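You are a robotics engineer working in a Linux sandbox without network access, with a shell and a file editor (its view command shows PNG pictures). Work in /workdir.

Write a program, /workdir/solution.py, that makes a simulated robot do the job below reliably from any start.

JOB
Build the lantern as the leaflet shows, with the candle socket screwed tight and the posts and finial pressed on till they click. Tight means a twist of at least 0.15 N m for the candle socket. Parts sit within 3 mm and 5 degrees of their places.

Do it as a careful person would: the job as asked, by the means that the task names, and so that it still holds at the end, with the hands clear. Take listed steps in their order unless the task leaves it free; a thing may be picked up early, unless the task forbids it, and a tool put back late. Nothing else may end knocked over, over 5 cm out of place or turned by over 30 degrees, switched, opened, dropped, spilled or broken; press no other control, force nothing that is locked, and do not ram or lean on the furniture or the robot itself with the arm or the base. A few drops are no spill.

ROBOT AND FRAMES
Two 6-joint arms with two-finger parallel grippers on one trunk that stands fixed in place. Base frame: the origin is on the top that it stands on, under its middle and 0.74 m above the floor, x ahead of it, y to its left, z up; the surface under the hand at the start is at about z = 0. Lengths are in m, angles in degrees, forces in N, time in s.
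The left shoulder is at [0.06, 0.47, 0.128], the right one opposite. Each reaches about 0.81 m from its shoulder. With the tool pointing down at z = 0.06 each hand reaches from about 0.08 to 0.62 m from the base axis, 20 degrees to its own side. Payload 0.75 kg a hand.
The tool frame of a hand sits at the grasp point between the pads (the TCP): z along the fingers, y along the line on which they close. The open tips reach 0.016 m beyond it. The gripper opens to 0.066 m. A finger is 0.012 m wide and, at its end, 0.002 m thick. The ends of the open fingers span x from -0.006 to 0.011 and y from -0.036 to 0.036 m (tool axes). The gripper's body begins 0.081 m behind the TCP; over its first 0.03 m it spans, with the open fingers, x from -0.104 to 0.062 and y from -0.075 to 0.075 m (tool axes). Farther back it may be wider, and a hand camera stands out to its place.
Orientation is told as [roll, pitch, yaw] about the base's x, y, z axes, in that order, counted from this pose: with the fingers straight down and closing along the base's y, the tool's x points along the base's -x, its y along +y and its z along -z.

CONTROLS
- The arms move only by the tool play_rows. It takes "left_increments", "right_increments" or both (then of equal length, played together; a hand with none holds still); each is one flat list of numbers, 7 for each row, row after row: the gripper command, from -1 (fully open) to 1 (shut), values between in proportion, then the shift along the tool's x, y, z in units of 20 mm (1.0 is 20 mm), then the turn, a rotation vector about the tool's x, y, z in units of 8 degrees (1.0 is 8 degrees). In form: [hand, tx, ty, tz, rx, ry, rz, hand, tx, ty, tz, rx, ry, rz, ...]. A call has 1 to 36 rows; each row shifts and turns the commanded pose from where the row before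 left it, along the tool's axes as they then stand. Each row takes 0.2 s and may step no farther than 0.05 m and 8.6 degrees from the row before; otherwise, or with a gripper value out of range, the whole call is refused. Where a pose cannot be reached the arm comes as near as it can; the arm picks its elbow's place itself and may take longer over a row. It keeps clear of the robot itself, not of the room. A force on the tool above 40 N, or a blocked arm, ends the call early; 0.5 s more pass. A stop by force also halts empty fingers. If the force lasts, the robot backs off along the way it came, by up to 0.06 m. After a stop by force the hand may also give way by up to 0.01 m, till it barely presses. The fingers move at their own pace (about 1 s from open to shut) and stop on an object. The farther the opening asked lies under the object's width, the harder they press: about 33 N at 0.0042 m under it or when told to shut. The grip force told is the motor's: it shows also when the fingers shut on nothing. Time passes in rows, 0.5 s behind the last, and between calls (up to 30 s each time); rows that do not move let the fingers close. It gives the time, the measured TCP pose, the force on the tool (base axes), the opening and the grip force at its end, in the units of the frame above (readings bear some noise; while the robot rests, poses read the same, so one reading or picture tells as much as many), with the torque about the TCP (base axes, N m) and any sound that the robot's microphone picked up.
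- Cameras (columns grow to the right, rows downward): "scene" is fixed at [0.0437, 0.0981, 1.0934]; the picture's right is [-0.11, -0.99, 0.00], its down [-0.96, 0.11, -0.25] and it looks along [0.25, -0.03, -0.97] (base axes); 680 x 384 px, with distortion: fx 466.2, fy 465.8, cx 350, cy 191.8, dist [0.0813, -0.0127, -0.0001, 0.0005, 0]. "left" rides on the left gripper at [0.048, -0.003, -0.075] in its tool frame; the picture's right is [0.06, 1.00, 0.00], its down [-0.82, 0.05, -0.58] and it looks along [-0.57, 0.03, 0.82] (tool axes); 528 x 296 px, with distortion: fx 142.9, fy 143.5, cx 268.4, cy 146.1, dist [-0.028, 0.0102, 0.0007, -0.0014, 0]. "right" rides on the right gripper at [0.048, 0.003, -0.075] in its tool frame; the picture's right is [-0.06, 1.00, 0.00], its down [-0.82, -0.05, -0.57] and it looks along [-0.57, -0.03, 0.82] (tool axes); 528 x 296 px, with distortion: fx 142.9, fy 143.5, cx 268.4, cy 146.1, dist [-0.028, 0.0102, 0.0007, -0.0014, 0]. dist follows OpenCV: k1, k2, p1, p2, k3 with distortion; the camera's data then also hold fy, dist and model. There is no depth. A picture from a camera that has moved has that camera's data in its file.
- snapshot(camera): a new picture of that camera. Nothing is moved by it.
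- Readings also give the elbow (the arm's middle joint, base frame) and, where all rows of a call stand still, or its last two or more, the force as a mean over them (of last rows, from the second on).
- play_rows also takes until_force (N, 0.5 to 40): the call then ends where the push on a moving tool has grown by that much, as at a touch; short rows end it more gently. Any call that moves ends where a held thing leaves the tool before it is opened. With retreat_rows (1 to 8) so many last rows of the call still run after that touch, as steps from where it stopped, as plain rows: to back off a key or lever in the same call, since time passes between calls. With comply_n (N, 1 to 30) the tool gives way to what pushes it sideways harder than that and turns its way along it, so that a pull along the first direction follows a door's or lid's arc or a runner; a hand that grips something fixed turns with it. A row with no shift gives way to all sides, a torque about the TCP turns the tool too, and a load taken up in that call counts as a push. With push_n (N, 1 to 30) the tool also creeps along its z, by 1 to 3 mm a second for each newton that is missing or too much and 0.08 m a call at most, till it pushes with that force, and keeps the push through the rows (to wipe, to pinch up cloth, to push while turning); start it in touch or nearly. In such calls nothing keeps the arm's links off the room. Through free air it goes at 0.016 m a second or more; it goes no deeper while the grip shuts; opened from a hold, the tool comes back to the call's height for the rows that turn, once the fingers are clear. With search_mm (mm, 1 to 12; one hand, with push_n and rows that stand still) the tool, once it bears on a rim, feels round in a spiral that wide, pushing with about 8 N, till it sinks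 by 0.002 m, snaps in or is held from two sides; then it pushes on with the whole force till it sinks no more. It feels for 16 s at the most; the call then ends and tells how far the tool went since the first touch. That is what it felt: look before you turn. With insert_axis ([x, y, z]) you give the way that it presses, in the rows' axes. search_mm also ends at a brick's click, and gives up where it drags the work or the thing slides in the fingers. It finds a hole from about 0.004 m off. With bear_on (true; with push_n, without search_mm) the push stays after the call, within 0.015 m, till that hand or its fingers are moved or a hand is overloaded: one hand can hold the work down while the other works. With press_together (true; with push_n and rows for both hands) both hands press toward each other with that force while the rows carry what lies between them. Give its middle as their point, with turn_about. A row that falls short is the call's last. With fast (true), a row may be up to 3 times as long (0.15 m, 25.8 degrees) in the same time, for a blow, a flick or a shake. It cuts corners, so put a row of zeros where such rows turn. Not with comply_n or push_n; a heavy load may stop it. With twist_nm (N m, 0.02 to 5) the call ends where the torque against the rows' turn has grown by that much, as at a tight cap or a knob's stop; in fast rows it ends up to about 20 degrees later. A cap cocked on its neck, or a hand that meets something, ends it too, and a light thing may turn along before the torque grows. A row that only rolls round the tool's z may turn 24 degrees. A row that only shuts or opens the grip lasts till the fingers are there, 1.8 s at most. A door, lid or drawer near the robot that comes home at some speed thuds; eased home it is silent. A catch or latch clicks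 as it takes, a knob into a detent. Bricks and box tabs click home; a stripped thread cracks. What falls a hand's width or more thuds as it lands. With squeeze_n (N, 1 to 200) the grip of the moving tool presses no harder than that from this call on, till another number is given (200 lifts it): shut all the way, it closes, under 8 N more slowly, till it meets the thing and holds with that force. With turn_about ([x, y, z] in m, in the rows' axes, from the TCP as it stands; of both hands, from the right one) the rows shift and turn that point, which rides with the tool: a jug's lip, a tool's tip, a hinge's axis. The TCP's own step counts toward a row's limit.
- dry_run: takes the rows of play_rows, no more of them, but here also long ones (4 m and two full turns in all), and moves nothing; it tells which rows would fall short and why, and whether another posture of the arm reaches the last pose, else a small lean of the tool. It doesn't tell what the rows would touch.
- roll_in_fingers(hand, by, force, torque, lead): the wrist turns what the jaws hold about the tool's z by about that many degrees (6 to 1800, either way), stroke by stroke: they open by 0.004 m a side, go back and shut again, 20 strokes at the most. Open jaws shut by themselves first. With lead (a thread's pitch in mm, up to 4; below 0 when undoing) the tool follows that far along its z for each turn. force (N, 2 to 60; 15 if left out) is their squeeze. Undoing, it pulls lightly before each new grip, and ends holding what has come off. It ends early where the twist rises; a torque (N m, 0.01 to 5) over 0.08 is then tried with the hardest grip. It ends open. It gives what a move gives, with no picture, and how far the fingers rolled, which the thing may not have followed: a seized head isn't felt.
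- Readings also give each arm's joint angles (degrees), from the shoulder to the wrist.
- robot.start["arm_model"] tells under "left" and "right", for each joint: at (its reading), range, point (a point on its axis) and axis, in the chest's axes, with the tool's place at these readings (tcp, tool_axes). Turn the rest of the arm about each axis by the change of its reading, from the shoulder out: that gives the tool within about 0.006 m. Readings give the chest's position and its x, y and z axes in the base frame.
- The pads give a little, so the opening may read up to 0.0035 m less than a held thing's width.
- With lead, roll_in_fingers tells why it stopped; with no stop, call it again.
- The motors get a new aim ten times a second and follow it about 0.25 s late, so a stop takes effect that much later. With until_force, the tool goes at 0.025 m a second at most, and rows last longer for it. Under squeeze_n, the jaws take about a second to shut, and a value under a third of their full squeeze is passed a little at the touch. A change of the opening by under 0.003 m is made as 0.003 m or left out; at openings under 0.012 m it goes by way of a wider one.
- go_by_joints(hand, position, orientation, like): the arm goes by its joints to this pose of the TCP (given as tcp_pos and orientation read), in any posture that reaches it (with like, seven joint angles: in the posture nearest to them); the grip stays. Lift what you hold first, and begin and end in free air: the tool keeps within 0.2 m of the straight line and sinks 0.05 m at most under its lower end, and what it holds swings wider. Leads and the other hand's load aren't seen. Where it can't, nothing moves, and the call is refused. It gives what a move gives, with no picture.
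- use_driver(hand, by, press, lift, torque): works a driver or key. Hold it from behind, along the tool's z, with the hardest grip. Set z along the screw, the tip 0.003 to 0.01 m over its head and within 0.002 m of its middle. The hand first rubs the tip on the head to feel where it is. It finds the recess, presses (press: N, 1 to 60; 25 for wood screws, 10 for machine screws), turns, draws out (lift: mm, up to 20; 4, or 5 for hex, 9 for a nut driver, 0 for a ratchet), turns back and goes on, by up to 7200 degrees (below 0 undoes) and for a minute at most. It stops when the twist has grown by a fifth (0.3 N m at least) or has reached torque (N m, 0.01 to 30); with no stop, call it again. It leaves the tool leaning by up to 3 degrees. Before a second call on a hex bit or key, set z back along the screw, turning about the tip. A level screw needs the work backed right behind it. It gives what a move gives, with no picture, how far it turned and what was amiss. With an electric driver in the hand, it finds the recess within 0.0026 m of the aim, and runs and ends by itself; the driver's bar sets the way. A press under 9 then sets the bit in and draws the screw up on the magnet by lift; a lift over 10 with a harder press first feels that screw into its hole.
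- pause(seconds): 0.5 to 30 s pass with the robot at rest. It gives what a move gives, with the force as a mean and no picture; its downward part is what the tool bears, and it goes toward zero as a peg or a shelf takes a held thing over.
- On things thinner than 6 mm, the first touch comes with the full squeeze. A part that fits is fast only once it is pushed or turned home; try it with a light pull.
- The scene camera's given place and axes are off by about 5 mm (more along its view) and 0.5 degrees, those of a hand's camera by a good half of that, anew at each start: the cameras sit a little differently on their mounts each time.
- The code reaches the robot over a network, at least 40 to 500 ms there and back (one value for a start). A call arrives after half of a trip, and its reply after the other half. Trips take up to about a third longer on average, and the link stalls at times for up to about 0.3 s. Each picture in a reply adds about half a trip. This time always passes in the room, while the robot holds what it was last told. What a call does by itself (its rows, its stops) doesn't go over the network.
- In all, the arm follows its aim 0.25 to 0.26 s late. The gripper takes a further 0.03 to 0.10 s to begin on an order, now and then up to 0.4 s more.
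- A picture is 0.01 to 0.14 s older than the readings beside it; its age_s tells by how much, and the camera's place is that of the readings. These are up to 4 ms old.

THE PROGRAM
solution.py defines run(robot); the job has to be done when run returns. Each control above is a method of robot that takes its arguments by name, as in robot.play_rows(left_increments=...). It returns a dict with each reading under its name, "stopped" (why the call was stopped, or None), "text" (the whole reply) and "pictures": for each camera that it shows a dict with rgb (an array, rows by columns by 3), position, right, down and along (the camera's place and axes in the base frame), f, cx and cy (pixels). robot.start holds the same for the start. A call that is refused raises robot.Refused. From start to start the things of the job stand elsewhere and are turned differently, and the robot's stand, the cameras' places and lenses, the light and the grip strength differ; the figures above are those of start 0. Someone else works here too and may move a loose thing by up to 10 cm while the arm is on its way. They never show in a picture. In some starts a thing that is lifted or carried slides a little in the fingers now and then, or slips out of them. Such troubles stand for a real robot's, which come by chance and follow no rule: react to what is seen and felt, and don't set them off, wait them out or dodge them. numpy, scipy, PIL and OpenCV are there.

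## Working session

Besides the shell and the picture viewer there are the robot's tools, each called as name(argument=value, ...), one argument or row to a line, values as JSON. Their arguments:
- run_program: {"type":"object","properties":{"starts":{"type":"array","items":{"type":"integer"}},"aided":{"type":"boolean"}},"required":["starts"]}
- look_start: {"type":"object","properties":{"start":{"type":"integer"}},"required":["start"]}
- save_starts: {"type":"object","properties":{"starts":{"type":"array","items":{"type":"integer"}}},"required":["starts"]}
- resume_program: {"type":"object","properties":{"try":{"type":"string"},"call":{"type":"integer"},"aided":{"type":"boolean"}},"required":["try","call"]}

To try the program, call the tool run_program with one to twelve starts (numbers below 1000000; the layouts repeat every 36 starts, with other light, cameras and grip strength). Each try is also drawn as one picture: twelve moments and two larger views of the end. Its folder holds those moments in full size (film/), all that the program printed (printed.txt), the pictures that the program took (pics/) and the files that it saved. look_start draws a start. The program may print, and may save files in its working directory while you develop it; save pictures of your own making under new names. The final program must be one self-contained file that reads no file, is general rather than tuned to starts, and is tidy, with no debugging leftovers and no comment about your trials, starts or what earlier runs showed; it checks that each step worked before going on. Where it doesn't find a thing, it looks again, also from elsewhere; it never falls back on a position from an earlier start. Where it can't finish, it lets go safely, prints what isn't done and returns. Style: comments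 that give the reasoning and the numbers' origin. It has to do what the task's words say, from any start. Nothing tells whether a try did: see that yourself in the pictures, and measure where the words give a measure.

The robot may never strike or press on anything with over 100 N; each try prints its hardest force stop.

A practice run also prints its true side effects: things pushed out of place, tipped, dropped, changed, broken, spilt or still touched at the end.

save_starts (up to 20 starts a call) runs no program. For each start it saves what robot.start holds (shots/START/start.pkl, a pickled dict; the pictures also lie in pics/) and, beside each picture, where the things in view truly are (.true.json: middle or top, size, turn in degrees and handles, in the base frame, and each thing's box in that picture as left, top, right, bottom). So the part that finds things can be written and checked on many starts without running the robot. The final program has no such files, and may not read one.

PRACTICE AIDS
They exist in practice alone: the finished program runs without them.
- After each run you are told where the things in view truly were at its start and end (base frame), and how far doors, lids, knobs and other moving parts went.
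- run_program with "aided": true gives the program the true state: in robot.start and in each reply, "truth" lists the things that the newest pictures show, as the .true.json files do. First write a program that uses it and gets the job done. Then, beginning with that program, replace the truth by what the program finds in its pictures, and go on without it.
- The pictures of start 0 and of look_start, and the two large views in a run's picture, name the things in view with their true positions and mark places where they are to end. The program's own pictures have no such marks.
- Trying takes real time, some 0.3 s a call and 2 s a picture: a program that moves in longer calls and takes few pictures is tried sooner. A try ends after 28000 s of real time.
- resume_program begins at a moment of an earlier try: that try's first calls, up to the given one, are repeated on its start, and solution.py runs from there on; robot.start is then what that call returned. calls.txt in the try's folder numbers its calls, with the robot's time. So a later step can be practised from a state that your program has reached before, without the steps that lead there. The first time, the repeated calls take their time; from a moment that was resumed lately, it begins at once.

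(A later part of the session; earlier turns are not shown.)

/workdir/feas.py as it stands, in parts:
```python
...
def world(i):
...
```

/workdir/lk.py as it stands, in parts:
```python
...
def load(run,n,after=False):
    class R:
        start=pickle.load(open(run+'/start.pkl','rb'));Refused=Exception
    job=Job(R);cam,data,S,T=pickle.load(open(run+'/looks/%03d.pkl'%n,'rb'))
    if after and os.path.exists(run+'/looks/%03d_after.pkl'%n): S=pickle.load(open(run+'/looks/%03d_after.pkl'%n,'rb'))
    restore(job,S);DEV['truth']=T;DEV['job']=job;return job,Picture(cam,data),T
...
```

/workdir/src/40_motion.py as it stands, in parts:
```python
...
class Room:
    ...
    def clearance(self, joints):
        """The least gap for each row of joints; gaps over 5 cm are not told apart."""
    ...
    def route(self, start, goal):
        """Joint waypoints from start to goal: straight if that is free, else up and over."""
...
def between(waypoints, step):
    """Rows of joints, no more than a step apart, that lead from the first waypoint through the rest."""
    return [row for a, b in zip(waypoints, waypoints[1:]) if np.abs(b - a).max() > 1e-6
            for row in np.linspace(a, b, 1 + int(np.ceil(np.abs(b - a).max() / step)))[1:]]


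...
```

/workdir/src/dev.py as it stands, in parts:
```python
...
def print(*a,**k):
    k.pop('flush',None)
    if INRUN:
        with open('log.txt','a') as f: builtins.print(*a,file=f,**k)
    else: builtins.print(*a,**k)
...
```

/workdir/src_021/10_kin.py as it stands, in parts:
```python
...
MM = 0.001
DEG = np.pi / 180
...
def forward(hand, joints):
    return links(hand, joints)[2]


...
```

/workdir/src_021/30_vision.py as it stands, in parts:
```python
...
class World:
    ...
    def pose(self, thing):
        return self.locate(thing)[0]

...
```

```bash
cd /workdir && cat src/30_vision.py
```

```text
# ---------------------------------------------------------------------------------- pictures

class Picture:
    def __init__(self, camera, data):
        self.camera = camera
        left, _, right = np.linalg.svd(np.array([data["right"], data["down"], data["along"]]).T)
        self.given = pose(data["position"], left @ right)
        self.focal = np.array([data["f"], data.get("fy", data["f"])])
        self.centre = np.array([data["cx"], data["cy"]])
        self.dist = np.array(data.get("dist", [0] * 5), float)
        self.rgb = np.asarray(data["rgb"], np.float32)
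        self.light = (self.rgb / 255) ** 2.2    # a blurred edge is symmetric in light, not in levels
        self.size = np.array(self.rgb.shape[1::-1])
        self.tint = self.tints(0.6)

    def tints(self, blur):
        """The three colour measures of the palette. Their steps across an edge do not depend on the
        light's strength or cast; the 12 keeps the grain of dark pixels from counting as colour."""
        r, g, b = np.moveaxis(np.log(cv2.GaussianBlur(self.rgb, (0, 0), blur) + 12), 2, 0)
        return np.dstack([g, r - g, g - b])

    def pixels(self, points):
        """Where points given in the camera's frame show."""
        x, y = np.moveaxis(points[..., :2] / np.maximum(points[..., 2:], 1e-3), -1, 0)
        r2 = np.minimum(x * x + y * y, 6)
        k1, k2, p1, p2, k3 = self.dist
        gain = 1 + r2 * (k1 + r2 * (k2 + r2 * k3))
        return np.stack([x * gain + 2 * p1 * x * y + p2 * (r2 + 2 * x * x),
                         y * gain + p1 * (r2 + 2 * y * y) + 2 * p2 * x * y], -1) * self.focal + self.centre

    def rays(self, pixels):
        """Unit directions of pixels, in the camera's frame."""
        matrix = np.array([[self.focal[0], 0, self.centre[0]], [0, self.focal[1], self.centre[1]], [0, 0, 1]])
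        flat = cv2.undistortPointsIter(np.asarray(pixels, float).reshape(-1, 1, 2), matrix, self.dist,
                                       None, None, (cv2.TERM_CRITERIA_COUNT, 12, 0)).reshape(-1, 2)
        return unit(np.c_[flat, np.ones(len(flat))])

    def inside(self, pixels, margin=4):
        return ((pixels > margin) & (pixels < self.size - 1 - margin)).all(axis=-1)


def sample(image, pixels, mode=cv2.INTER_LINEAR):
    """Values of an image at a two-dimensional array of pixels."""
    return cv2.remap(image, pixels.astype(np.float32), None, mode, borderMode=cv2.BORDER_REPLICATE)


def step_tests():
    """For each pair of materials, the weights that turn the colour step between them into 1 and no
    step into 0 (Fisher's discriminant), and whether the two differ enough to tell its sign."""
    step = MEANS[:, None] - MEANS[None]
    variance = SPREADS[:, None] ** 2 + SPREADS[None] ** 2
    distinct = (step**2 / variance).sum(axis=2)
    signed = distinct > 1.6**2
    # Shade only darkens, so the candle's top is the brighter even against things of nearly its colour.
    top, alike = MATERIALS.index("lit wax"), [MATERIALS.index("table"), MATERIALS.index("wax")]
    signed[top, alike] = signed[alike, top] = True
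    return step / variance / np.maximum(distinct, 1e-6)[..., None], signed


STEP_WEIGHTS, STEP_SIGNED = step_tests()


def first_hits(scene, eye, rays, shrink=0.0):
    """Distance to and material of what each ray meets first among (shape, pose) pairs."""
    depth, material = np.full(len(rays), np.inf), np.zeros(len(rays), int)
    for shape, frame in scene:
        offset = frame[:3, 3] - eye
        near = np.flatnonzero(np.linalg.norm(np.cross(rays, offset), axis=1) < shape.radius)
        if len(near):
            d, m = shape.cast(-offset @ frame[:3, :3], rays[near] @ frame[:3, :3], shrink)
            closer = d < depth[near]
            depth[near[closer]], material[near[closer]] = d[closer], m[closer]
    return depth, material


def hidden(scene, eye, points, margin=0.01):
    """The share of some points that lie more than a margin behind something."""
    depth = first_hits(scene, eye, unit(points - eye))[0]
    return np.sum(depth < np.linalg.norm(points - eye, axis=1) - margin) / max(len(points), 1)


class Edges:
    """The edges that a picture should show of some shapes that move as one, with the colour step
    expected at each. The parts are (shape, pose on the frame) pairs; they may hide each other."""
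    SIDE = 1.25     # px to either side of an edge at which its colours are read: just past the blur

    def __init__(self, picture, camera, parts, frame, scene, margin=4):
        self.picture = picture
        eye, outlines = camera[:3, 3], []
        scene = scene + [(shape, frame @ local) for shape, local in parts]
        for index, (shape, local) in enumerate(parts):
            seen_from = carry(inverse(frame @ local), eye)
            step = 2.5 * max(np.linalg.norm(seen_from) - shape.radius / 2, 0.07) / picture.focal[0]
            points, along, lines = shape.outline(seen_from, step)
            outlines.append((carry(local, points), along @ local[:3, :3].T, lines * len(parts) + index))
        self.local, self.along, self.line = map(np.concatenate, zip(*outlines))
        self.project(camera, frame)
        self.keep(picture.inside(self.pixel, margin) & (self.seen[:, 2] > 0.015) & (self.stretch > 0.25))
        if len(self):
            rays = carry(frame, self.local) - eye
            self.keep(first_hits(scene, eye, unit(rays), 0.3 * MM)[0] > np.linalg.norm(rays, axis=1))
        self.signed, self.weights = np.zeros(len(self), bool), np.zeros((len(self), 3))
        self.crease, self.between = self.signed, np.zeros((len(self), 2), int)
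        if len(self):
            sides = np.vstack([self.pixel + self.SIDE * self.normal, self.pixel - self.SIDE * self.normal])
            a, b = first_hits(scene, eye, picture.rays(sides) @ camera[:3, :3].T)[1].reshape(2, -1)
            self.signed, self.weights, self.crease = STEP_SIGNED[a, b], STEP_WEIGHTS[a, b], a == b
            self.between = np.c_[a, b]
            usable = np.zeros(len(self), bool)
            for index, (shape, _) in enumerate(parts):
                vague = [MATERIALS.index("robot")] + [kind for kind in shape.materials if MATERIALS[kind] in MOTLEY]
                usable |= ((self.line % len(parts) == index) & np.isin(self.between, shape.materials).any(axis=1)
                           & ~np.isin(self.between, vague).any(axis=1) & (shape.creases | ~self.crease))
            self.keep(usable)

    def __len__(self):
        return len(self.local)

    def keep(self, which):
        for name, value in list(vars(self).items()):
            if isinstance(value, np.ndarray):
                setattr(self, name, value[which])

    def worth(self):
        """What each point counts. Those on one line err alike, so a line counts as six at most."""
        return np.minimum(6 / np.bincount(self.line)[self.line], 1)

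    def project(self, camera, frame):
        """Pixels and normals of the edges, and how the pixels move with a twist of the shape."""
        relative = inverse(camera) @ frame
        self.seen = carry(relative, self.local)
        self.pixel = self.picture.pixels(self.seen)
        slope = np.stack([self.picture.pixels(self.seen + 1e-5 * axis) - self.pixel
                          for axis in camera[:3, :3]], axis=2) / 1e-5
        arm = self.local @ frame[:3, :3].T
        self.motion = np.concatenate([slope, np.cross(arm[:, None], slope)], axis=2)
        tangent = np.einsum("nij,nj->ni", slope, self.along @ frame[:3, :3].T)
        self.stretch = np.linalg.norm(tangent, axis=1) * self.seen[:, 2] / self.picture.focal[0]
        self.normal = unit(tangent)[:, ::-1] * (-1, 1)

    def response(self, tint, pixels, side):
        """How much of the expected step shows (1 is all) for rows of trial pixels, one per edge."""
        step = sample(tint, pixels + side * self.normal) - sample(tint, pixels - side * self.normal)
        # Where the sign is unknown, a step of a fifth in brightness or a tenth in hue counts in full.
        plain = np.linalg.norm(step * (5, 10, 8), axis=2)
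        return np.where(self.signed, (step * self.weights).sum(axis=2), plain)

    def score(self, tint, pixels, side):
        full = np.where(self.signed, 1.0, np.where(self.crease, 0.3, 0.7)) * self.worth()
        return np.clip(self.response(tint, pixels, side), -0.3, 1) @ full / full.sum()

    def likeness(self, tint, covered, pixels, side, strict):
        """A score for a search far and wide. If it is strict, both sides of an edge must also have their
        materials' colours. The tint is taken against the table's; covered pixels count as a miss."""
        merit = np.clip(self.response(tint, pixels, side), 0, 1)
        for sign, material in zip((1, -1), self.between.T) if strict else ():
            # The blur mixes about a quarter of the other side in.
            spread = np.hypot(SPREADS[material], 0.25 * (MEANS[self.between[:, 0]] - MEANS[self.between[:, 1]]))
            off = (sample(tint, pixels + sign * side * self.normal) - MEANS[material]) / spread
            merit *= np.clip(1.5 - np.square(off).sum(axis=2) / 10, 0, 1)
        counts = np.where(self.crease, 0.3, 1)
        return (merit * (sample(covered, pixels, cv2.INTER_NEAREST) == 0)) @ counts / counts.sum()

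    def measure(self, reach):
        """Offset in px of each edge along its normal, to a fraction of a pixel, and the trust in it."""
        offsets = np.arange(-reach - 0.75, reach + 0.76, 0.25)
        line = self.pixel + offsets[:, None, None] * self.normal
        across = 0.7 * self.normal[:, ::-1] * (1, -1)
        light = sum(sample(self.picture.light, line + k * across, cv2.INTER_CUBIC) for k in (-1, 0, 1)) / 3
        slope = np.linalg.norm(light[4:] - light[:-4], axis=2)
        levels = 255 * np.maximum(light, 0) ** (1 / 2.2)
        contrast = np.linalg.norm(levels[5:-1] - levels[1:-5], axis=2)
        peak = (slope[1:-1] >= slope[:-2]) & (slope[1:-1] > slope[2:])
        offsets = offsets[3:-3]
        trust = np.clip(self.response(self.picture.tint, line[3:-3], self.SIDE) / 0.6, 0, 1) * peak
        trust *= np.clip(contrast / 8, 0, 1)        # the grain alone makes slopes of 2 to 4 levels
        best = (trust * np.sqrt(contrast) * np.exp(-(offsets[:, None] / reach) ** 2)).argmax(axis=0)
        each = np.arange(len(self))
        before, top, after = (slope[best + k, each] for k in range(3))
        fine = 0.125 * (before - after) / np.minimum(before - 2 * top + after, -1e-9)
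        return offsets[best] + np.clip(fine, -0.2, 0.2), trust[best, each]


# ---------------------------------------------------------------------------------- what is where

# Between flat pads a part can slide along them and swivel, but hardly anything else.
SLIDING = np.array([1 * MM, 0.1 * MM, 1 * MM, 0.1 * DEG, 1.0 * DEG, 0.1 * DEG])
MATCH = 0.55        # the share of its edges that must match for a thing to count as seen


def seen(share):
    return share is not None and share >= MATCH


class Body:
    """A thing with a pose relative to its parent: the table (None), a hand, or another body."""

    def __init__(self, name, shape, block, rests, turned=False, slender=False, wobble=0.15, rough=0):
        self.name, self.shape, self.block = name, shape, block
        self.rests = rests      # the poses in which it can lie, each with the turn after which it repeats
        self.turned = turned    # whether it is round where it is gripped
        self.slender = slender  # whether the hand that holds it sees it end-on
        self.wobble = wobble    # how far, in degrees, it can rock between the pads
        self.rough = rough      # how far, in mm, it may differ from its shape with all that is on it
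        self.parent, self.local = None, None        # no pose until it is found
        self.haze = Shape()     # the room to keep out of until then
        self.fast = False       # whether it has become one with its parent

    @property
    def known(self):
        return self.local is not None and (not isinstance(self.parent, Body) or self.parent.known)

    @property
    def large(self):
        return self.shape.radius > 0.07 and not self.slender

    @property
    def root(self):
        return self.parent.root if isinstance(self.parent, Body) else self

    @property
    def give(self):
        """The ways in which it can move unseen, each by about a millimetre."""
        if self.parent in HANDS:
            return SLIDING + self.wobble * DEG * np.array([0, 0, 0, 1, 0, 1])
        return doubt(1, 1, 1) if self.parent else doubt(1, 0, 0.1 / self.shape.radius, 0)


class World:
    """A Kalman filter over the poses of the things and the errors of arms and cameras."""
    # Joint offsets that turn the hand by the told 2 to 6 degrees; the wrist's are the largest.
    OFFSET = np.array([1.0, 0.8, 0.8, 2.2, 1.5, 2.2]) * DEG
    # Each arm as a whole also stands a few millimetres off its told place.
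    FOOT = np.array([4 * MM, 3 * MM, 2 * MM, 0.25 * DEG, 0.25 * DEG, 0.05 * DEG])
    # What fixed offsets do not explain (sag and play); it is forgotten as the arm moves on.
    PLAY = np.array([0.7 * MM] * 3 + [0.2 * DEG] * 3)
    MOUNT = np.array([3 * MM] * 3 + [0.3 * DEG] * 3)
    SCENE = np.array([5 * MM, 5 * MM, 10 * MM] + [0.5 * DEG] * 3)

    def __init__(self, start):
        self.state, self.spread = np.zeros(0), np.zeros((0, 0))
        self.bodies = {}
        self.random = np.random.default_rng(0)
        self.offset, self.foot, self.play, self.mount, self.seat, self.joints, self.width = ({} for _ in range(7))
        for hand in HANDS:
            self.offset[hand], self.foot[hand] = self.grow(self.OFFSET), self.grow(self.FOOT)
            self.play[hand], self.mount[hand] = self.grow(self.PLAY), self.grow(self.MOUNT)
            self.seat[hand] = inverse(read_pose(start, hand)) @ Picture(hand, start["pictures"][hand]).given
            self.joints[hand] = solve(hand, read_pose(start, hand))
            self.width[hand] = start[hand + "_width"]
        self.mount["scene"], self.slack = self.grow(self.SCENE), self.grow(np.zeros(6))
        self.seat["scene"] = Picture("scene", start["pictures"]["scene"]).given
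        self.stand, self.limbs = stand_shape(), limb_shapes()
        self.barred = {hand: [] for hand in HANDS}      # joints to which an arm would not go

    def grow(self, sigma):
        count = len(self.state)
        self.state, self.spread = np.pad(self.state, (0, 6)), np.pad(self.spread, (0, 6))
        self.spread[count:, count:] = np.diag(np.square(sigma))
        return slice(count, count + 6)

    def add(self, name, shape, *rests, **traits):
        self.bodies[name] = Body(name, shape, self.grow(np.zeros(6)), rests, **traits)
        return self.bodies[name]

    def save(self):
        return self.state.copy(), self.spread.copy(), [(body, body.parent, body.local) for body in self.bodies.values()]

    def restore(self, saved):
        self.state, self.spread = saved[0].copy(), saved[1].copy()
        for body, parent, local in saved[2]:
            body.parent, body.local = parent, local

    def put(self, body, local, sigma, parent=None):
        """Starts a body's pose afresh."""
        body.local, body.parent = local, parent
        self.spread[body.block], self.spread[:, body.block] = 0, 0
        self.loosen(body, sigma)

    def spot(self, body, frame, sigma, camera):
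        """Starts a body's pose afresh, on the table where a camera shows it. If that camera is off,
        the body is off with it."""
        self.put(body, frame, sigma)
        camera = self.camera(camera)
        slopes, ray = self.relative((frame, 0), camera)[:3], frame[:3, 3] - camera[0][:3, 3]
        change = np.eye(len(self.state))
        change[body.block][:3] -= slopes - np.outer(ray / ray[2], slopes[2])
        self.spread = change @ self.spread @ change.T

    def loosen(self, body, sigma):
        """Allows for a shift and a turn, in the parent's axes; what a hand holds turns about the grip."""
        root = (lever(body.local[:3, 3]) if body.parent in HANDS else np.eye(6)) * sigma
        self.spread[body.block, body.block] += root @ root.T

    def read_joints(self, hand, joints):
        kept = np.exp(-np.abs(joints - self.joints[hand]).sum() / (40 * DEG))
        self.joints[hand], block = joints, self.play[hand]
        self.state[block] *= kept
        self.spread[block] *= kept
        self.spread[:, block] *= kept
        self.spread[block, block] += np.diag(self.PLAY**2) * (1 - kept**2)

    def footing(self, hand):
        return nudged(pose(SHOULDER[hand]), self.state[self.foot[hand]]) @ pose(-SHOULDER[hand])

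    def locate(self, thing):
        """True pose of a body, a hand's tool or the table, and how it twists with the state."""
        slopes = np.zeros((6, len(self.state)))
        if thing is None:
            return np.eye(4), slopes
        if thing in HANDS:
            joints = self.joints[thing] + self.state[self.offset[thing]]
            tool = self.footing(thing) @ forward(thing, joints)
            slopes[:, self.offset[thing]], slopes[:, self.play[thing]] = jacobian(thing, joints), np.eye(6)
            slopes[:, self.foot[thing]] = lever(tool[:3, 3] - SHOULDER[thing])
            return nudged(tool, self.state[self.play[thing]]), slopes
        return self.riding(thing.parent, thing.local, thing.block)

    def riding(self, parent, local, block):
        carrier, slopes = self.locate(parent)
        frame = carrier @ local
        slopes = lever(frame[:3, 3] - carrier[:3, 3]) @ slopes
        slopes[:, block] += both(carrier[:3, :3])
        return frame, slopes

    def camera(self, name):
        block = self.mount[name]
        return self.riding(name if name in HANDS else None, nudged(self.seat[name], self.state[block]), block)

    def pose(self, thing):
        return self.locate(thing)[0]

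    def relative(self, thing, other):
        """Slopes of one (pose, slopes) pair's twist against another's, in the base frame's axes."""
        return thing[1] - lever(thing[0][:3, 3] - other[0][:3, 3]) @ other[1]

    def hand_over(self, body, parent, sigma):
        """Gives a body a new parent where it now is; sigma is how far it may shift as that happens."""
        own, carrier = self.locate(body), self.locate(parent)
        change = np.eye(len(self.state))
        change[body.block] = both(carrier[0][:3, :3].T) @ self.relative(own, carrier)
        self.spread = change @ self.spread @ change.T
        body.local, body.parent = inverse(carrier[0]) @ own[0], parent
        self.loosen(body, sigma)

    def clasp(self, body, hand, grip):
        """Gives a body to the hand that has shut on it. The pads centre it and square it to
        themselves, to within its wobble; along them it stays where it was seen to be."""
        before, meant = inverse(self.pose(hand)) @ self.pose(body), inverse(grip)
        rolled = np.zeros(6)
        if body.turned:
            meant = meant @ pose(axes=turn(2, spin_of(meant[:3, :3].T @ before[:3, :3])[2]))
            rolled[3:] = meant[:3, 2] * 1.5 * DEG
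        off = before @ inverse(meant)
        self.put(body, pose(off[:3, 3] * (1, 0, 1), turn(1, spin_of(off[:3, :3])[1])) @ meant, np.zeros(6), hand)
        self.loosen(body, body.give)
        rolled = lever(body.local[:3, 3]) @ rolled
        self.spread[body.block, body.block] += np.outer(rolled, rolled)

    def correct(self, change):
        self.state += change
        for body in self.bodies.values():
            if body.local is not None:
                body.local = nudged(body.local, change[body.block])

    def joints_for(self, hand, tool):
        """The joint readings at which the tool truly has this pose."""
        play, tool = self.state[self.play[hand]], np.array(tool)
        tool[..., :3, :3] = spin(-play[3:]) @ tool[..., :3, :3]
        tool[..., :3, 3] -= play[:3]
        return solve(hand, inverse(self.footing(hand)) @ tool) - self.state[self.offset[hand]]

    def links(self, hand, joints):
        return self.footing(hand) @ links(hand, joints + self.state[self.offset[hand]])

    def arm(self, hand, joints):
        """An arm's parts as (shape, pose) pairs."""
        return list(zip((*self.limbs, hand_shape(round(self.width[hand], 3))), self.links(hand, joints)))

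    def load(self, hand):
        return next((body for body in self.bodies.values() if body.parent == hand and body.local is not None), None)

    def lost(self):
        return [body for body in self.bodies.values() if not body.known]

    def family(self, body, local=np.eye(4)):
        """A body and all that rides on it, each with its pose on that body."""
        return [(body, local)] + [member for child in self.bodies.values() if child.parent is body and child.local is not None
                                  for member in self.family(child, local @ child.local)]

    def scene(self, arms=HANDS, without=()):
        """All that can hide or hinder something, as (shape, pose) pairs."""
        things = [(body.shape, self.pose(body)) if body.known else (body.haze, np.eye(4))
                  for body in self.bodies.values() if body not in without]
        for hand in arms:
            things += self.arm(hand, self.joints[hand])
        return things + [(self.stand, np.eye(4))]

    def search(self, edges, covariance):
        """The twist within the uncertainty at which the edges match best. Wide steps on a blurred
        picture come first, then ever finer ones round the best trials."""
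        values, vectors = np.linalg.eigh(covariance)
        root = vectors * np.sqrt(np.maximum(values, 0))
        motion = edges.motion @ root
        wander = np.sqrt(np.square(motion).sum(axis=(1, 2)).mean())
        if wander < 0.7:
            return np.zeros(6)
        best, scale = np.zeros((1, 6)), 1.3
        while True:
            count = int(np.clip(60 * wander**2, 300, 5000)) if len(best) == 1 else 500
            trials = best[np.arange(count) % len(best)] + scale * self.random.normal(size=(count, 6))
            trials = np.vstack([best, trials])
            coarse = scale * wander > 3
            tint = edges.picture.tints(1.2) if coarse else edges.picture.tint
            pixels = edges.pixel + np.einsum("nij,tj->tni", motion, trials)
            merit = edges.score(tint, pixels, 2.0 if coarse else edges.SIDE) - 0.008 * np.square(trials).sum(axis=1)
            best = trials[np.argsort(-merit)[:10]]
            scale *= 0.5
            if scale * wander < 0.3:
                return root @ best[0]

    def slacken(self, body, camera, rough):
        """Allows for what one view gets wrong. A camera that sees its own hand's load end-on is not
        to be trusted on how that has slid or swivelled between the pads."""
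        root = np.diag(rough * doubt(1, 0.3, 0.5))
        if body.parent == camera and body.slender:
            root = both(self.pose(camera)[:3, :3]) @ lever(body.local[:3, 3]) * SLIDING * 3
        self.state[self.slack], self.spread[self.slack], self.spread[:, self.slack] = 0, 0, 0
        self.spread[self.slack, self.slack] = root @ root.T

    def observe(self, picture, body, whole=False, least=MATCH, arms=HANDS):
        """Fits a body's edges to a picture and, if they match, lets the filter learn from it. What
        is fast on it counts too, and with whole also what stands loose on it. Returns the share of
        edges that matched, or None if too little of the body is in view."""
        def view():
            camera, own = self.camera(picture.camera), self.locate(body)
            slopes = self.relative(own, camera)
            slopes[:, self.slack] = np.eye(6)
            return camera[0], nudged(own[0], self.state[self.slack]), slopes

        def visible(camera, frame):
            return Edges(picture, camera, [(member.shape, local) for member, local in parts], frame,
                         self.scene(arms, [member for member, _ in parts]))

        rough = max(body.rough, whole)
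        parts = [(member, local) for member, local in self.family(body) if member is body or member.fast or rough]
        self.slacken(body, picture.camera, rough)
        camera, frame, slopes = view()
        edges = visible(camera, frame)
        if np.sum(~edges.crease) < 10:
            return None
        saved = self.save()
        covariance = slopes @ self.spread @ slopes.T + 1e-13 * np.eye(6)
        edges.keep(self.random.permutation(len(edges))[:150])
        total = self.spread @ slopes.T @ np.linalg.solve(covariance, self.search(edges, covariance))
        self.correct(total)
        camera, frame, slopes = view()
        edges = visible(camera, frame)
        share = 0.0
        for reach in (2.5, 2.0, 1.5, 1.5) if np.sum(~edges.crease) >= 10 else ():
            offset, trust = edges.measure(reach)
            rows = np.einsum("ni,nij->nj", edges.normal, edges.motion)
            covariance = slopes @ self.spread @ slopes.T + 1e-13 * np.eye(6)
            # An edge point is good to 0.3 px and the shapes to 0.15 mm; 40 points count at most.
            trust = trust * np.where(edges.crease, 0.4, 1)
            worth = trust * edges.worth()
            weight = worth / (0.3**2 + (0.15 * MM * picture.focal[0] / edges.seen[:, 2]) ** 2) / max(1, worth.sum() / 40)
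            twist = np.zeros(6)
            for _ in range(4):
                robust = weight / (1 + ((offset - rows @ twist) / (0.25 * reach)) ** 2)
                information = rows.T @ (robust[:, None] * rows)
                pull = np.linalg.solve(np.eye(6) + information @ covariance,
                                       rows.T @ (robust * (offset + rows @ slopes @ total)))
                twist = covariance @ pull - slopes @ total
            change = self.spread @ slopes.T @ pull - total
            total = total + change
            self.correct(change)
            share = np.average((np.abs(offset - rows @ twist) < 0.8) & (trust > 0.35), weights=edges.worth() * ~edges.crease)
            camera, frame, slopes = view()
            edges.project(camera, frame)
        # A fit over 6 sigma from what was known is taken for a false match.
        if share < least or pull @ covariance @ pull > 36:
            self.restore(saved)
            return min(share, 0.99 * least)
        gain = self.spread @ slopes.T
        self.spread = self.spread - gain @ np.linalg.solve(np.eye(6) + information @ covariance, information) @ gain.T
        self.spread = (self.spread + self.spread.T) / 2
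        return share

    def track(self, picture, body, jump, whole=False):
        """Observes a body that may have jumped by so many times its give. The wider search finds
        false matches more easily, so it only counts where it is clearly the better."""
        before = self.save()
        share = self.observe(picture, body, whole)
        if share is None or share > 0.8:
            return share
        after = self.save()
        self.restore(before)
        self.loosen(body, jump * body.give)
        least = max(0.65, share + 0.17)
        wider = self.observe(picture, body, whole, least)
        if wider is None or wider < least:
            self.restore(after)
            return share
        return wider


def read_pose(reply, hand):
    axes = Rotation.from_euler("xyz", reply[hand + "_orientation"], degrees=True).as_matrix()
    return pose(reply[hand + "_tcp_pos"], axes @ FINGERS_DOWN)
```

```bash
cd /workdir && cat lk.py nt.sh ed.py; cat runs/022_start10/notes.txt | head -30; head -60 runs/022_start10/log.txt
```

```text
# python3 lk.py RUN n1,n2,... body1,body2 [box] [b]
from dev_env import *
exec(open('src/dev.py').read())
def load(run,n,after=False):
    class R:
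        start=pickle.load(open(run+'/start.pkl','rb'));Refused=Exception
    job=Job(R);cam,data,S,T=pickle.load(open(run+'/looks/%03d.pkl'%n,'rb'))
    if after and os.path.exists(run+'/looks/%03d_after.pkl'%n): S=pickle.load(open(run+'/looks/%03d_after.pkl'%n,'rb'))
    restore(job,S);DEV['truth']=T;DEV['job']=job;return job,Picture(cam,data),T
def loadcp(run,i):
    class R:
        start=pickle.load(open(run+'/start.pkl','rb'));Refused=Exception
    job=Job(R);restore(job,pickle.load(open(run+'/cp_%d.pkl'%i,'rb')));return job
def rundir(x): return 'runs/%s_start%s'%tuple(x.split('_')) if '_' in x else sorted(_g.glob('runs/%s*'%x))[0]
def body(w,n): return next(b for k,b in w.bodies.items() if k.replace(' pane','').replace(' ','')==n)
import glob as _g
if __name__=='__main__':
    ims=[];box=int(sys.argv[4]) if len(sys.argv)>4 else 0
    items=[x.split(':') if ':' in x else (sys.argv[1],x) for x in sys.argv[2].split(',')];N=len(items);cols=min(N,4 if N in(4,7,8) else 3)
    for r,n in items:
        job,pic,T=load(rundir(r),int(n),not(len(sys.argv)>5 and sys.argv[5]=='b'));w=job.world
        B=[body(w,b) for b in sys.argv[3].split(',') if b!='-']
        s=max(1,min(6,(1500//cols)//box)) if box else (2 if N<3 else 1)
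        im=draw(w,pic,[b for b in B if b.known] if '-' not in sys.argv[3] else [],s=s,box=False,flip=False)
        if box:
            b=B[-1];c=pic.pixels(carry(inverse(w.camera(pic.camera)[0])@w.pose(b),b.shape.corners.mean(0)))
            x0,y0=np.clip(c-box/2,0,pic.size-box).astype(int);im=im[y0*s:(y0+box)*s,x0*s:(x0+box)*s]
        ims.append(im[::-1,::-1] if pic.camera!='scene' else im)
    mont(ims,'v/a.png',cols=cols if box else 1 if N<3 else 2,s=1,labels=[n for r,n in items])
#!/bin/bash
# nt.sh RUN : compact notes
for d in runs/$1_*; do echo "--- $d"; grep -v "k1   search" $d/notes.txt | sed -E 's/^t([0-9]+) #([0-9]+) k([0-9]+) +/\1 #\2 k\3 /; s/ cpu [0-9]+//; s/== ([0-9]+) .*/=\1/' | awk '/ =[0-9]+$/{printf "%s(t%s) ",$4,$1; e=1; next} {if(e)print ""; e=0; print substr($0,1,170)} END{print ""}'; done
def sub(f,a,b,n=1):
    p='/workdir/src/'+f+'.py';s=open(p).read()
    assert s.count(a)>=1 and (n==0 or s.count(a)==n),(f,a[:60],s.count(a))
    open(p,'w').write(s.replace(a,b))
t0 #1 k1   search rack scene k1 False m0.00 err -1 21s
t0 #1 k1   search finial scene k1 False m0.00 err -1 3s
t93 #15 k7    TRUE MOVE rack [ 138. -128.    6.] -89.0
t105 #18 k8    TRUE MOVE rack [  7. -61.  -6.] -12.0
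t122 #24 k11    TRUE MOVE rack [-11.  -3.   0.] 7.0
t137 #29 k13 == 0 finding the parts cpu 80
t137 #30 k14   search rack scene k14 False m0.00 err -1 1s
t165 #39 k17   search rack scene k17 False m0.00 err -1 1s
t192 #50 k21 == 1 the drip dish cpu 89
t192 #51 k22   search rack scene k22 False m0.00 err -1 1s
t202 #53 k23   search socket left k23 True m0.56 err 7 2s
t214 #59 k24 SET socket on None lean 0
t228 #68 k27   search socket left k27 True m0.44 err 8 1s
t239 #74 k29   search rack scene k29 False m0.00 err -1 1s
t380 #120 k39 == 2 the socket, screwed tight cpu 103
t380 #121 k40    TRUE MOVE base [0. 4. 0.] -2.0
t380 #121 k40   search rack scene k40 False m0.00 err -1 1s
t401 #130 k43   search rack scene k43 False m0.00 err -1 1s
t431 #148 k51 == 3 the candle cpu 109
t431 #149 k52   search rack scene k52 False m0.00 err -1 1s
t449 #157 k55   search rack scene k55 False m0.00 err -1 1s
t482 #174 k61 == 4 the first post cpu 116
t482 #175 k62   search rack scene k62 False m0.00 err -1 1s
t498 #183 k65   search rack scene k65 False m0.00 err -1 1s
t540 #202 k71 == 5 the second post cpu 123
t540 #203 k72   search rack scene k72 False m0.00 err -1 1s
t556 #211 k75   search rack scene k75 False m0.00 err -1 1s
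t588 #230 k81 == 6 the third post cpu 130
t588 #231 k82   search rack scene k82 False m0.00 err -1 1s
t604 #239 k85   search rack scene k85 False m0.00 err -1 1s
  search leaflet scene k1 True m1.00 err -1 1s
  search shelves scene k1 True m0.24 err -1 0s
  search base scene k1 True m0.39 err 2 3s
  search rack scene k1 False m0.00 err -1 21s
  search holder scene k1 True m0.36 err -1 10s
  search frame scene k1 True m0.66 err 4 3s
  search roof scene k1 True m0.57 err 2 2s
  search finial scene k1 False m0.00 err -1 3s
  search socket scene k1 True m0.56 err 10 2s
  search dish scene k1 True m0.85 err 11 1s
  search candle scene k1 True m0.74 err 10 0s
  #2 t34 l r15  F[5 2 5] w65.9  
  #3 t36 r r6  F[5 0 4] w65.9  
  search rack scene k2 True m0.31 err -1 19s
  search finial scene k2 True m0.51 err 9 2s
  #5 t63 l r18  F[ 3 -2  1] w65.9  
  look3 l base:0.88(1.8 0.1d)E[-4.4 3.4 -0.0] rack:0.58(1.3 0.2d) holder:0.30(1.7 0.0d)E[-1.7 0.5 0.0] roof:0.73(1.4 0.1d)E[2.5 1.4 -0.5]
  #7 t70 l r25  F[ 3  7 -3] w65.9  
  look4 l base:0.89(1.7 0.1d)E[-4.8 5.1 0.1] rack:0.72(1.7 0.0d)E[3.8 -1.1 -0.1] holder:0.85(3.2 0.1d)
  #9 t75 l r14  F[-2  1 -5] w65.9  
  look5 l base:0.94(0.2 0.1d)E[-4.7 5.0 -0.1] rack:0.65(0.7 0.2d)E[3.1 -0.7 0.1] holder:0.94(0.4 0.1d) frame:0.79(1.0 0.2d)E[3.8 3.2 -0.4]
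  #11 t81 l r21  F[ 1 -1 -5] w65.9  
  #12 t88 r r29  F[0 3 4] w65.9  
  look6 r base:0.89(1.5 0.1d)E[-4.3 3.6 -0.0] rack:0.92(1.3 0.1d)E[3.0 -0.6 0.1] holder:0.66(1.4 0.1d)
 FIND frame
  #14 t93 r r17  F[0 1 4] w65.9  
   TRUE MOVE rack [ 138. -128.    6.] -89.0
  look7 r rack:0.00(0.0 0.0d)E[-135.0 127.4 -5.9] frame:0.03(0.0 0.0d)E[-47.6 30.7 -0.4]
  #16 t99 r r20  F[5 0 4] w65.9  
  #17 t105 l r26  F[-7  9 -1] w65.9  
   TRUE MOVE rack [  7. -61.  -6.] -12.0
  look8 l rack:0.00(0.0 0.0d)E[-146.3 192.0 0.1] frame:0.12(0.0 0.0d)E[-46.6 31.7 -0.4]
  #19 t112 l r26  F[5 3 4] w65.9  
  search frame scene k9 True m0.58 err 6 1s
  #21 t118 r r19  F[-8 -8 -1] w65.9  
  look10 r rack:0.00(0.2 0.0d)E[-147.0 191.9 0.0] frame:0.90(0.3 0.2d)E[-1.4 6.1 -0.4]
 FIND roof
  #23 t122 r r10  F[2 7 1] w65.9  
   TRUE MOVE rack [-11.  -3.   0.] 7.0
  look11 r base:0.85(0.5 0.1d)E[-4.6 3.1 -0.1] rack:0.05(0.7 0.0d)E[-136.3 194.4 0.0] holder:0.63(0.8 0.6d) roof:0.87(0.2 0.0d)E[0.9 2.4 -0.5]
 FIND finial
  #25 t127 r r17  F[ 0  0 -3] w65.9  
  #26 t130 l r10  F[-8 -1 -1] w65.9  
  search finial left k12 True m0.58 err 9 1s
  look12 l finial:0.93(0.7 0.0d)E[-5.9 7.2 0.1] socket:0.96(1.9 0.9d)E[0.4 3.0 -0.8] candle:0.84(1.7 0.2d)E[1.4 2.5 -0.3]
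 FIND dish
  #28 t137 l r25  F[0 2 3] w65.9  
  search dish left k13 True m0.78 err 7 0s
  look13 l base:0.88(0.9 0.1d)E[-4.5 3.7 -0.2] rack:0.09(0.5 0.0d) holder:0.91(0.7 0.3d)E[-1.8 1.8 0.2] frame:0.85(0.7 0.0d)E[-1.8 5.8 -0.4] dish:0.87(0.5 16.6d)E[-1.6 -0.0 0.2]
== 0 finding the parts cpu 80
  search rack scene k14 False m0.00 err -1 1s
TAKE dish left lean 12 cost 3.7
  #31 t150 l r36  F[1 3 4] w65.9  
  #32 t155 l r20  F[-1 -1  3] w65.9  
     err [-1.7 -1.2 -0.4]mm [-0.5 0.2 -0.2]d
  look15 l base:0.96(0.2 0.1d)E[-4.7 3.6 -0.2] dish:0.97(0.4 0.2d)E[-1.4 0.4 0.4]
  #34 t157 l r5  F[2 2 3] w65.9  
  #35 t160 l r8 {'until_force': 10} F[1 0 4] w65.9  
     err [1.1 0.0 -0.3]mm [0.1 0.0 -0.1]d
   short -0.3
```

```bash
cd /workdir && export OMP_NUM_THREADS=1 OPENBLAS_NUM_THREADS=1 && python3 lk.py 022_10 2,6,7,9 rack,frame,green,blue,red,yellow && ls runs/022_start10 runs/022_start10/film | head -40 && grep -A30 '^#14 ' runs/022_start10/texts.txt | head -50
```

```text
runs/022_start10:
calls.txt
cp_0.pkl
cp_1.pkl
cp_2.pkl
cp_3.pkl
cp_4.pkl
cp_5.pkl
cp_6.pkl
cp_7.pkl
film
film.png
log.txt
looks
notes.txt
pics
printed.txt
solution.py
start.pkl
texts.txt

runs/022_start10/film:
00_0s.png
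01_93s.png
02_178s.png
03_270s.png
04_401s.png
05_526s.png
06_652s.png
07_754s.png
08_948s.png
09_1030s.png
10_1337s.png
11_1359s.png
#14 play_rows
time: 93.0
left_tcp_pos: [0.2111, 0.6127, 0.2962]
left_orientation: [-2.9, -1.1, 44.5]
left_contact_force: [1.6, 0.0, -1.0]
left_ft_torque: [0.01, -0.06, 0.08]
left_width: 0.0659
left_grasp_force: 0.0
left_joint angles: [-46.3, -27.7, 0.0, 103.3, 3.0, 103.3, -1.1]
left_elbow: [-0.0, 0.4071, 0.4211]
right_tcp_pos: [0.3883, -0.0695, 0.1042]
right_orientation: [-0.2, -17.0, 43.4]
right_contact_force: [0.4, 0.7, 3.8]
right_ft_torque: [-0.1, 0.06, 0.05]
right_width: 0.0659
right_grasp_force: 0.0
right_joint angles: [51.7, 23.1, 0.0, 83.4, -3.2, 56.7, 9.6]
right_elbow: [0.1667, -0.3349, 0.381]
right joints allow a turn about the tool's z of: [160.0, -180.0]
chest position: [0.0001, 0.0002, 0.1279]
chest axes: [[1.0, 0.0, 0.0], [0.0, 1.0, 0.0], [0.0, 0.0, 1.0]]
#16 play_rows
time: 98.9
left_tcp_pos: [0.211, 0.6128, 0.2967]
left_orientation: [-2.9, -1.2, 44.6]
left_contact_force: [2.2, -0.9, -1.0]
left_ft_torque: [0.0, -0.09, 0.08]
left_width: 0.0659
left_grasp_force: 0.0
left_joint angles: [-46.3, -27.7, 0.0, 103.3, 3.0, 103.3, -1.1]
left_elbow: [-0.0, 0.4071, 0.4211]
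```

View /workdir/v/a.png

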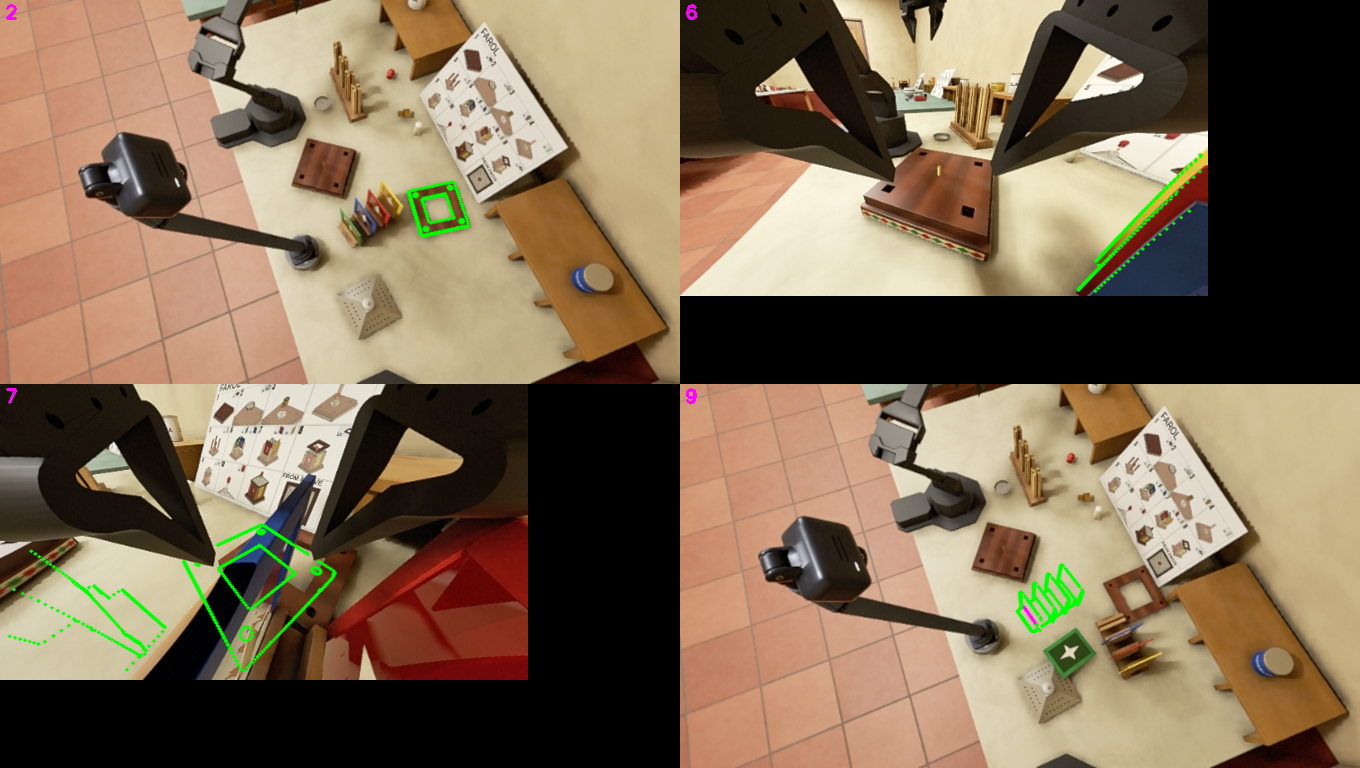

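```bash
cd /workdir && export OMP_NUM_THREADS=1 OPENBLAS_NUM_THREADS=1 && cat src/10_kin.py | sed -n 1,200p; sed -n 14,15p runs/022_start10/calls.txt | cut -c1-600
```

```text
"""Builds the leaflet's lantern with two arms.

The parts are found by laying their outlines over the pictures. One Kalman filter holds the places
of all parts together with the errors of the arms' readings, so every picture also calibrates the
arm that took it. Each part is then taken with a grip that reaches both the part and its place
clear of everything else, lined up by eye, set down by feel, and checked.

Poses are 4 x 4 matrices. Lengths are in m and angles in radians unless a name says otherwise.
"""
import collections
import contextlib
import copy
import functools
import itertools

import cv2
import numpy as np
from scipy.spatial import ConvexHull
from scipy.spatial.transform import Rotation

MM = 0.001
DEG = np.pi / 180
UP = np.array([0.0, 0.0, 1.0])
HANDS = ("left", "right")
OTHER = {"left": "right", "right": "left"}


class Trouble(Exception):
    """A step did not work; the text says what was seen or felt."""


class NoWay(Trouble):
    """An arm cannot get to a pose; nothing has moved."""


class Missing(Trouble):
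    """A thing is not where it was thought to be."""

    def __init__(self, body, text="is not where it was"):
        super().__init__(f"the {body.name} {text}")
        self.body = body


# ---------------------------------------------------------------------------------- poses

def pose(position=(0, 0, 0), axes=None):
    result = np.eye(4)
    result[:3, 3] = position
    if axes is not None:
        result[:3, :3] = axes
    return result


def turn(axis, angle):
    """Rotation about axis 0, 1 or 2; an array of angles gives a stack of matrices."""
    angle = np.asarray(angle, float)
    i, j = (axis + 1) % 3, (axis + 2) % 3
    result = np.zeros(angle.shape + (3, 3))
    result[..., axis, axis] = 1
    result[..., i, i] = result[..., j, j] = np.cos(angle)
    result[..., j, i] = np.sin(angle)
    result[..., i, j] = -np.sin(angle)
    return result


def spin(vector):
    return Rotation.from_rotvec(vector).as_matrix()


def spin_of(axes):
    return Rotation.from_matrix(axes).as_rotvec()


def inverse(frame):
    return pose(-frame[:3, 3] @ frame[:3, :3], frame[:3, :3].T)


def carry(frame, points):
    return np.asarray(points) @ frame[:3, :3].T + frame[:3, 3]


def nudged(frame, twist):
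    """The frame shifted by twist[:3] and turned about its own origin by twist[3:]."""
    return pose(frame[:3, 3] + twist[:3], spin(twist[3:]) @ frame[:3, :3])


def raised(frames, height):
    result = np.array(frames)
    result[..., 2, 3] += height
    return result


def miss(frame, other):
    """Distance and angle between two poses."""
    return np.linalg.norm(frame[:3, 3] - other[:3, 3]), np.linalg.norm(spin_of(frame[:3, :3].T @ other[:3, :3]))


def lever(offset):
    """Turns the twist of a frame into that of a point fixed to it at this offset."""
    result = np.eye(6)
    result[:3, 3:] = np.cross(offset, np.eye(3))
    return result


def both(axes):
    return np.kron(np.eye(2), axes)


def unit(vector):
    return vector / (np.linalg.norm(vector, axis=-1, keepdims=True) + 1e-12)


def heading(vector):
    return np.arctan2(vector[1], vector[0])


def doubt(shift, tilt=0.0, yaw=0.0, rise=None):
    """A pose's uncertainty from mm across and up, and degrees of tilt and yaw."""
    return np.array([shift * MM] * 2 + [(shift if rise is None else rise) * MM] + [tilt * DEG] * 2 + [yaw * DEG])


def grid(area, step):
    """Points on the table at the middles of cells, about a step wide, that fill an area."""
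    counts = np.ceil((area[1] - area[0]) / step - 1e-6).astype(int)
    cells = (np.array(list(np.ndindex(*counts))) + 0.5) / counts
    return np.pad(area[0] + cells * (area[1] - area[0]), ((0, 0), (0, 1)))


# ---------------------------------------------------------------------------------- the arms

# The tool's axes at orientation [0, 0, 0]: fingers down, hand camera on the robot's side.
FINGERS_DOWN = np.diag([-1.0, 1.0, -1.0])
# Link lengths and joint ranges as robot.start["arm_model"] gives them; its third joint is fixed
# and left out. The two arms count their first, fourth and last joint in opposite senses.
SHOULDER = {"left": np.array([0.06, 0.47, 0.128]), "right": np.array([0.06, -0.47, 0.128])}
SENSE = {"left": -1.0, "right": 1.0}
UPPER_ARM = np.array([0.0596, 0.0, 0.300])
FOREARM, WRIST_TO_TCP = 0.300, 0.1997
# The ranges are narrowed by a few degrees, the size of the readings' error. A straight elbow
# (11 degrees) and a straight wrist (0) are kept away from, as rows cannot steer through them.
JOINT_LOW = np.array([-150, -95, 26, -165, 14, -170]) * DEG
JOINT_HIGH = np.array([150, 66, 168, 165, 121, 170]) * DEG


def links(hand, joints):
    """Poses of the upper arm, the forearm and the tool, for one row of joints or many."""
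    q = np.moveaxis(np.asarray(joints), -1, 0)
    sense = SENSE[hand]
    upper = turn(2, sense * q[0]) @ turn(1, q[1])
    fore = upper @ turn(1, q[2])
    tool = fore @ turn(2, sense * q[3]) @ turn(1, q[4]) @ turn(2, sense * q[5])
    elbow = SHOULDER[hand] + upper @ UPPER_ARM
    tcp = elbow + FOREARM * fore[..., 2] + WRIST_TO_TCP * tool[..., 2]
    frames = np.zeros((3,) + q.shape[1:] + (4, 4))
    frames[..., 3, 3] = 1
    for frame, axes, at in zip(frames, (upper, fore, tool), (SHOULDER[hand], elbow, tcp)):
        frame[..., :3, :3], frame[..., :3, 3] = axes, at
    return frames


def forward(hand, joints):
    return links(hand, joints)[2]


def jacobian(hand, joints):
    frames = forward(hand, joints + np.vstack([np.zeros(6), 1e-6 * np.eye(6)]))
    return np.hstack([frames[1:, :3, 3] - frames[0, :3, 3],
                      spin_of(frames[1:, :3, :3] @ frames[0, :3, :3].T)]).T / 1e-6


def solve(hand, tool):
    """Joints for one tool pose or many, elbow up and wrist bent down; ranges are not checked."""
    x, y, z = np.moveaxis(tool[..., :3, 3] - WRIST_TO_TCP * tool[..., :3, 2] - SHOULDER[hand], -1, 0)
    upper, kink = np.linalg.norm(UPPER_ARM), np.arctan2(UPPER_ARM[0], UPPER_ARM[2])
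    bend = np.arccos(np.clip((x * x + y * y + z * z - upper**2 - FOREARM**2) / (2 * upper * FOREARM), -1, 1))
    lean = np.arctan2(np.hypot(x, y), z) - np.arctan2(FOREARM * np.sin(bend), upper + FOREARM * np.cos(bend))
    rest = turn(1, -lean - bend) @ turn(2, -np.arctan2(y, x)) @ tool[..., :3, :3]
    sense = SENSE[hand]
    return np.stack([sense * np.arctan2(y, x), lean - kink, bend + kink,
                     sense * np.arctan2(rest[..., 1, 2], rest[..., 0, 2]), np.arccos(np.clip(rest[..., 2, 2], -1, 1)),
                     sense * np.arctan2(rest[..., 2, 1], -rest[..., 2, 0])], axis=-1)


def joint_room(joints):
    """How far the joint nearest to the end of its range is from it; below 0 is out of reach."""
    return np.minimum(joints - JOINT_LOW, JOINT_HIGH - joints).min(axis=-1)


def tool_axes(towards, lean):
    """Fingers leaning from straight down towards a heading. They close square to that heading,
    and the hand camera is on the side that they lean away from (for a lean below 0, on top)."""
    return turn(2, towards) @ turn(1, -lean) @ FINGERS_DOWN


14 93.0 s play_rows
15 93.2 s snapshot
```

```bash
cd /workdir && export OMP_NUM_THREADS=1 OPENBLAS_NUM_THREADS=1 && cat > t25.py <<'E'
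from lk import *
job,pic,T=load('runs/022_start10',6,True);w=job.world
j7,_,_=load('runs/022_start10',7);g=j7.world.joints['right'];s=w.joints['right']
print(s/DEG,g/DEG)
room=job.arms.room('right')
print('ends',room.clearance(np.array([s,g]))/MM)
r=room.route(s,g);print(len(r));print(np.array(r)/DEG)
rows=between(r,6*DEG);print(len(rows))
path=np.vstack([s,*between(r,1*DEG)])
print(room.clearance(path)/MM)
print(forward('right',np.array(rows))[:,:3,3]/MM)
print(w.pose(job.rack)[:3,3]/MM,[w.pose(p)[:3,3]/MM for p in job.panes.values()])
E
python3 t25.py
```

```text
[85.6 31.4 67.6 -7.5 54.4 13. ] [51.8 23.1 83.4 -3.4 56.6  9.7]
ends [31.9 40.4]
4
[[85.6 31.4 67.6 -7.5 54.4 13. ]
 [85.6 30.7 63.1 -7.1 59.6 12.2]
 [51.8 20.5 73.8 -3.  68.8  8.9]
 [51.8 23.1 83.4 -3.4 56.6  9.7]]
10
[31.9 32.  32.2 32.3 32.4 32.6 32.7 33.  33.4 33.7 34.  34.3 34.6 35.  35.3 35.6 35.9 36.2 36.6 36.9 37.2 37.5 37.8 38.1 38.4 38.6 38.9 39.2 39.5 39.8 40.  40.3 40.6 40.8 41.1 41.3 41.6 41.9 42.1
 42.3 42.6 42.4 42.3 42.1 41.9 41.8 41.6 41.4 41.3 41.1 40.9 40.7 40.6 40.4]
[[126.8 119.6 158.6]
 [180.6  98.8 161.3]
 [230.9  72.9 164. ]
 [277.1  42.7 166.6]
 [318.9   8.5 169.1]
 [356.  -28.9 171.7]
 [388.2 -69.1 174.2]
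 [389.2 -67.9 150.6]
 [389.2 -68.  127.3]
 [388.2 -69.1 104.2]]
[216.7  23.    0.1] [array([149.7,   6.7,   8.1]), array([194.4,  17.6,   8.1]), array([239. ,  28.4,   8. ]), array([283.7,  39.3,   8. ])]
```

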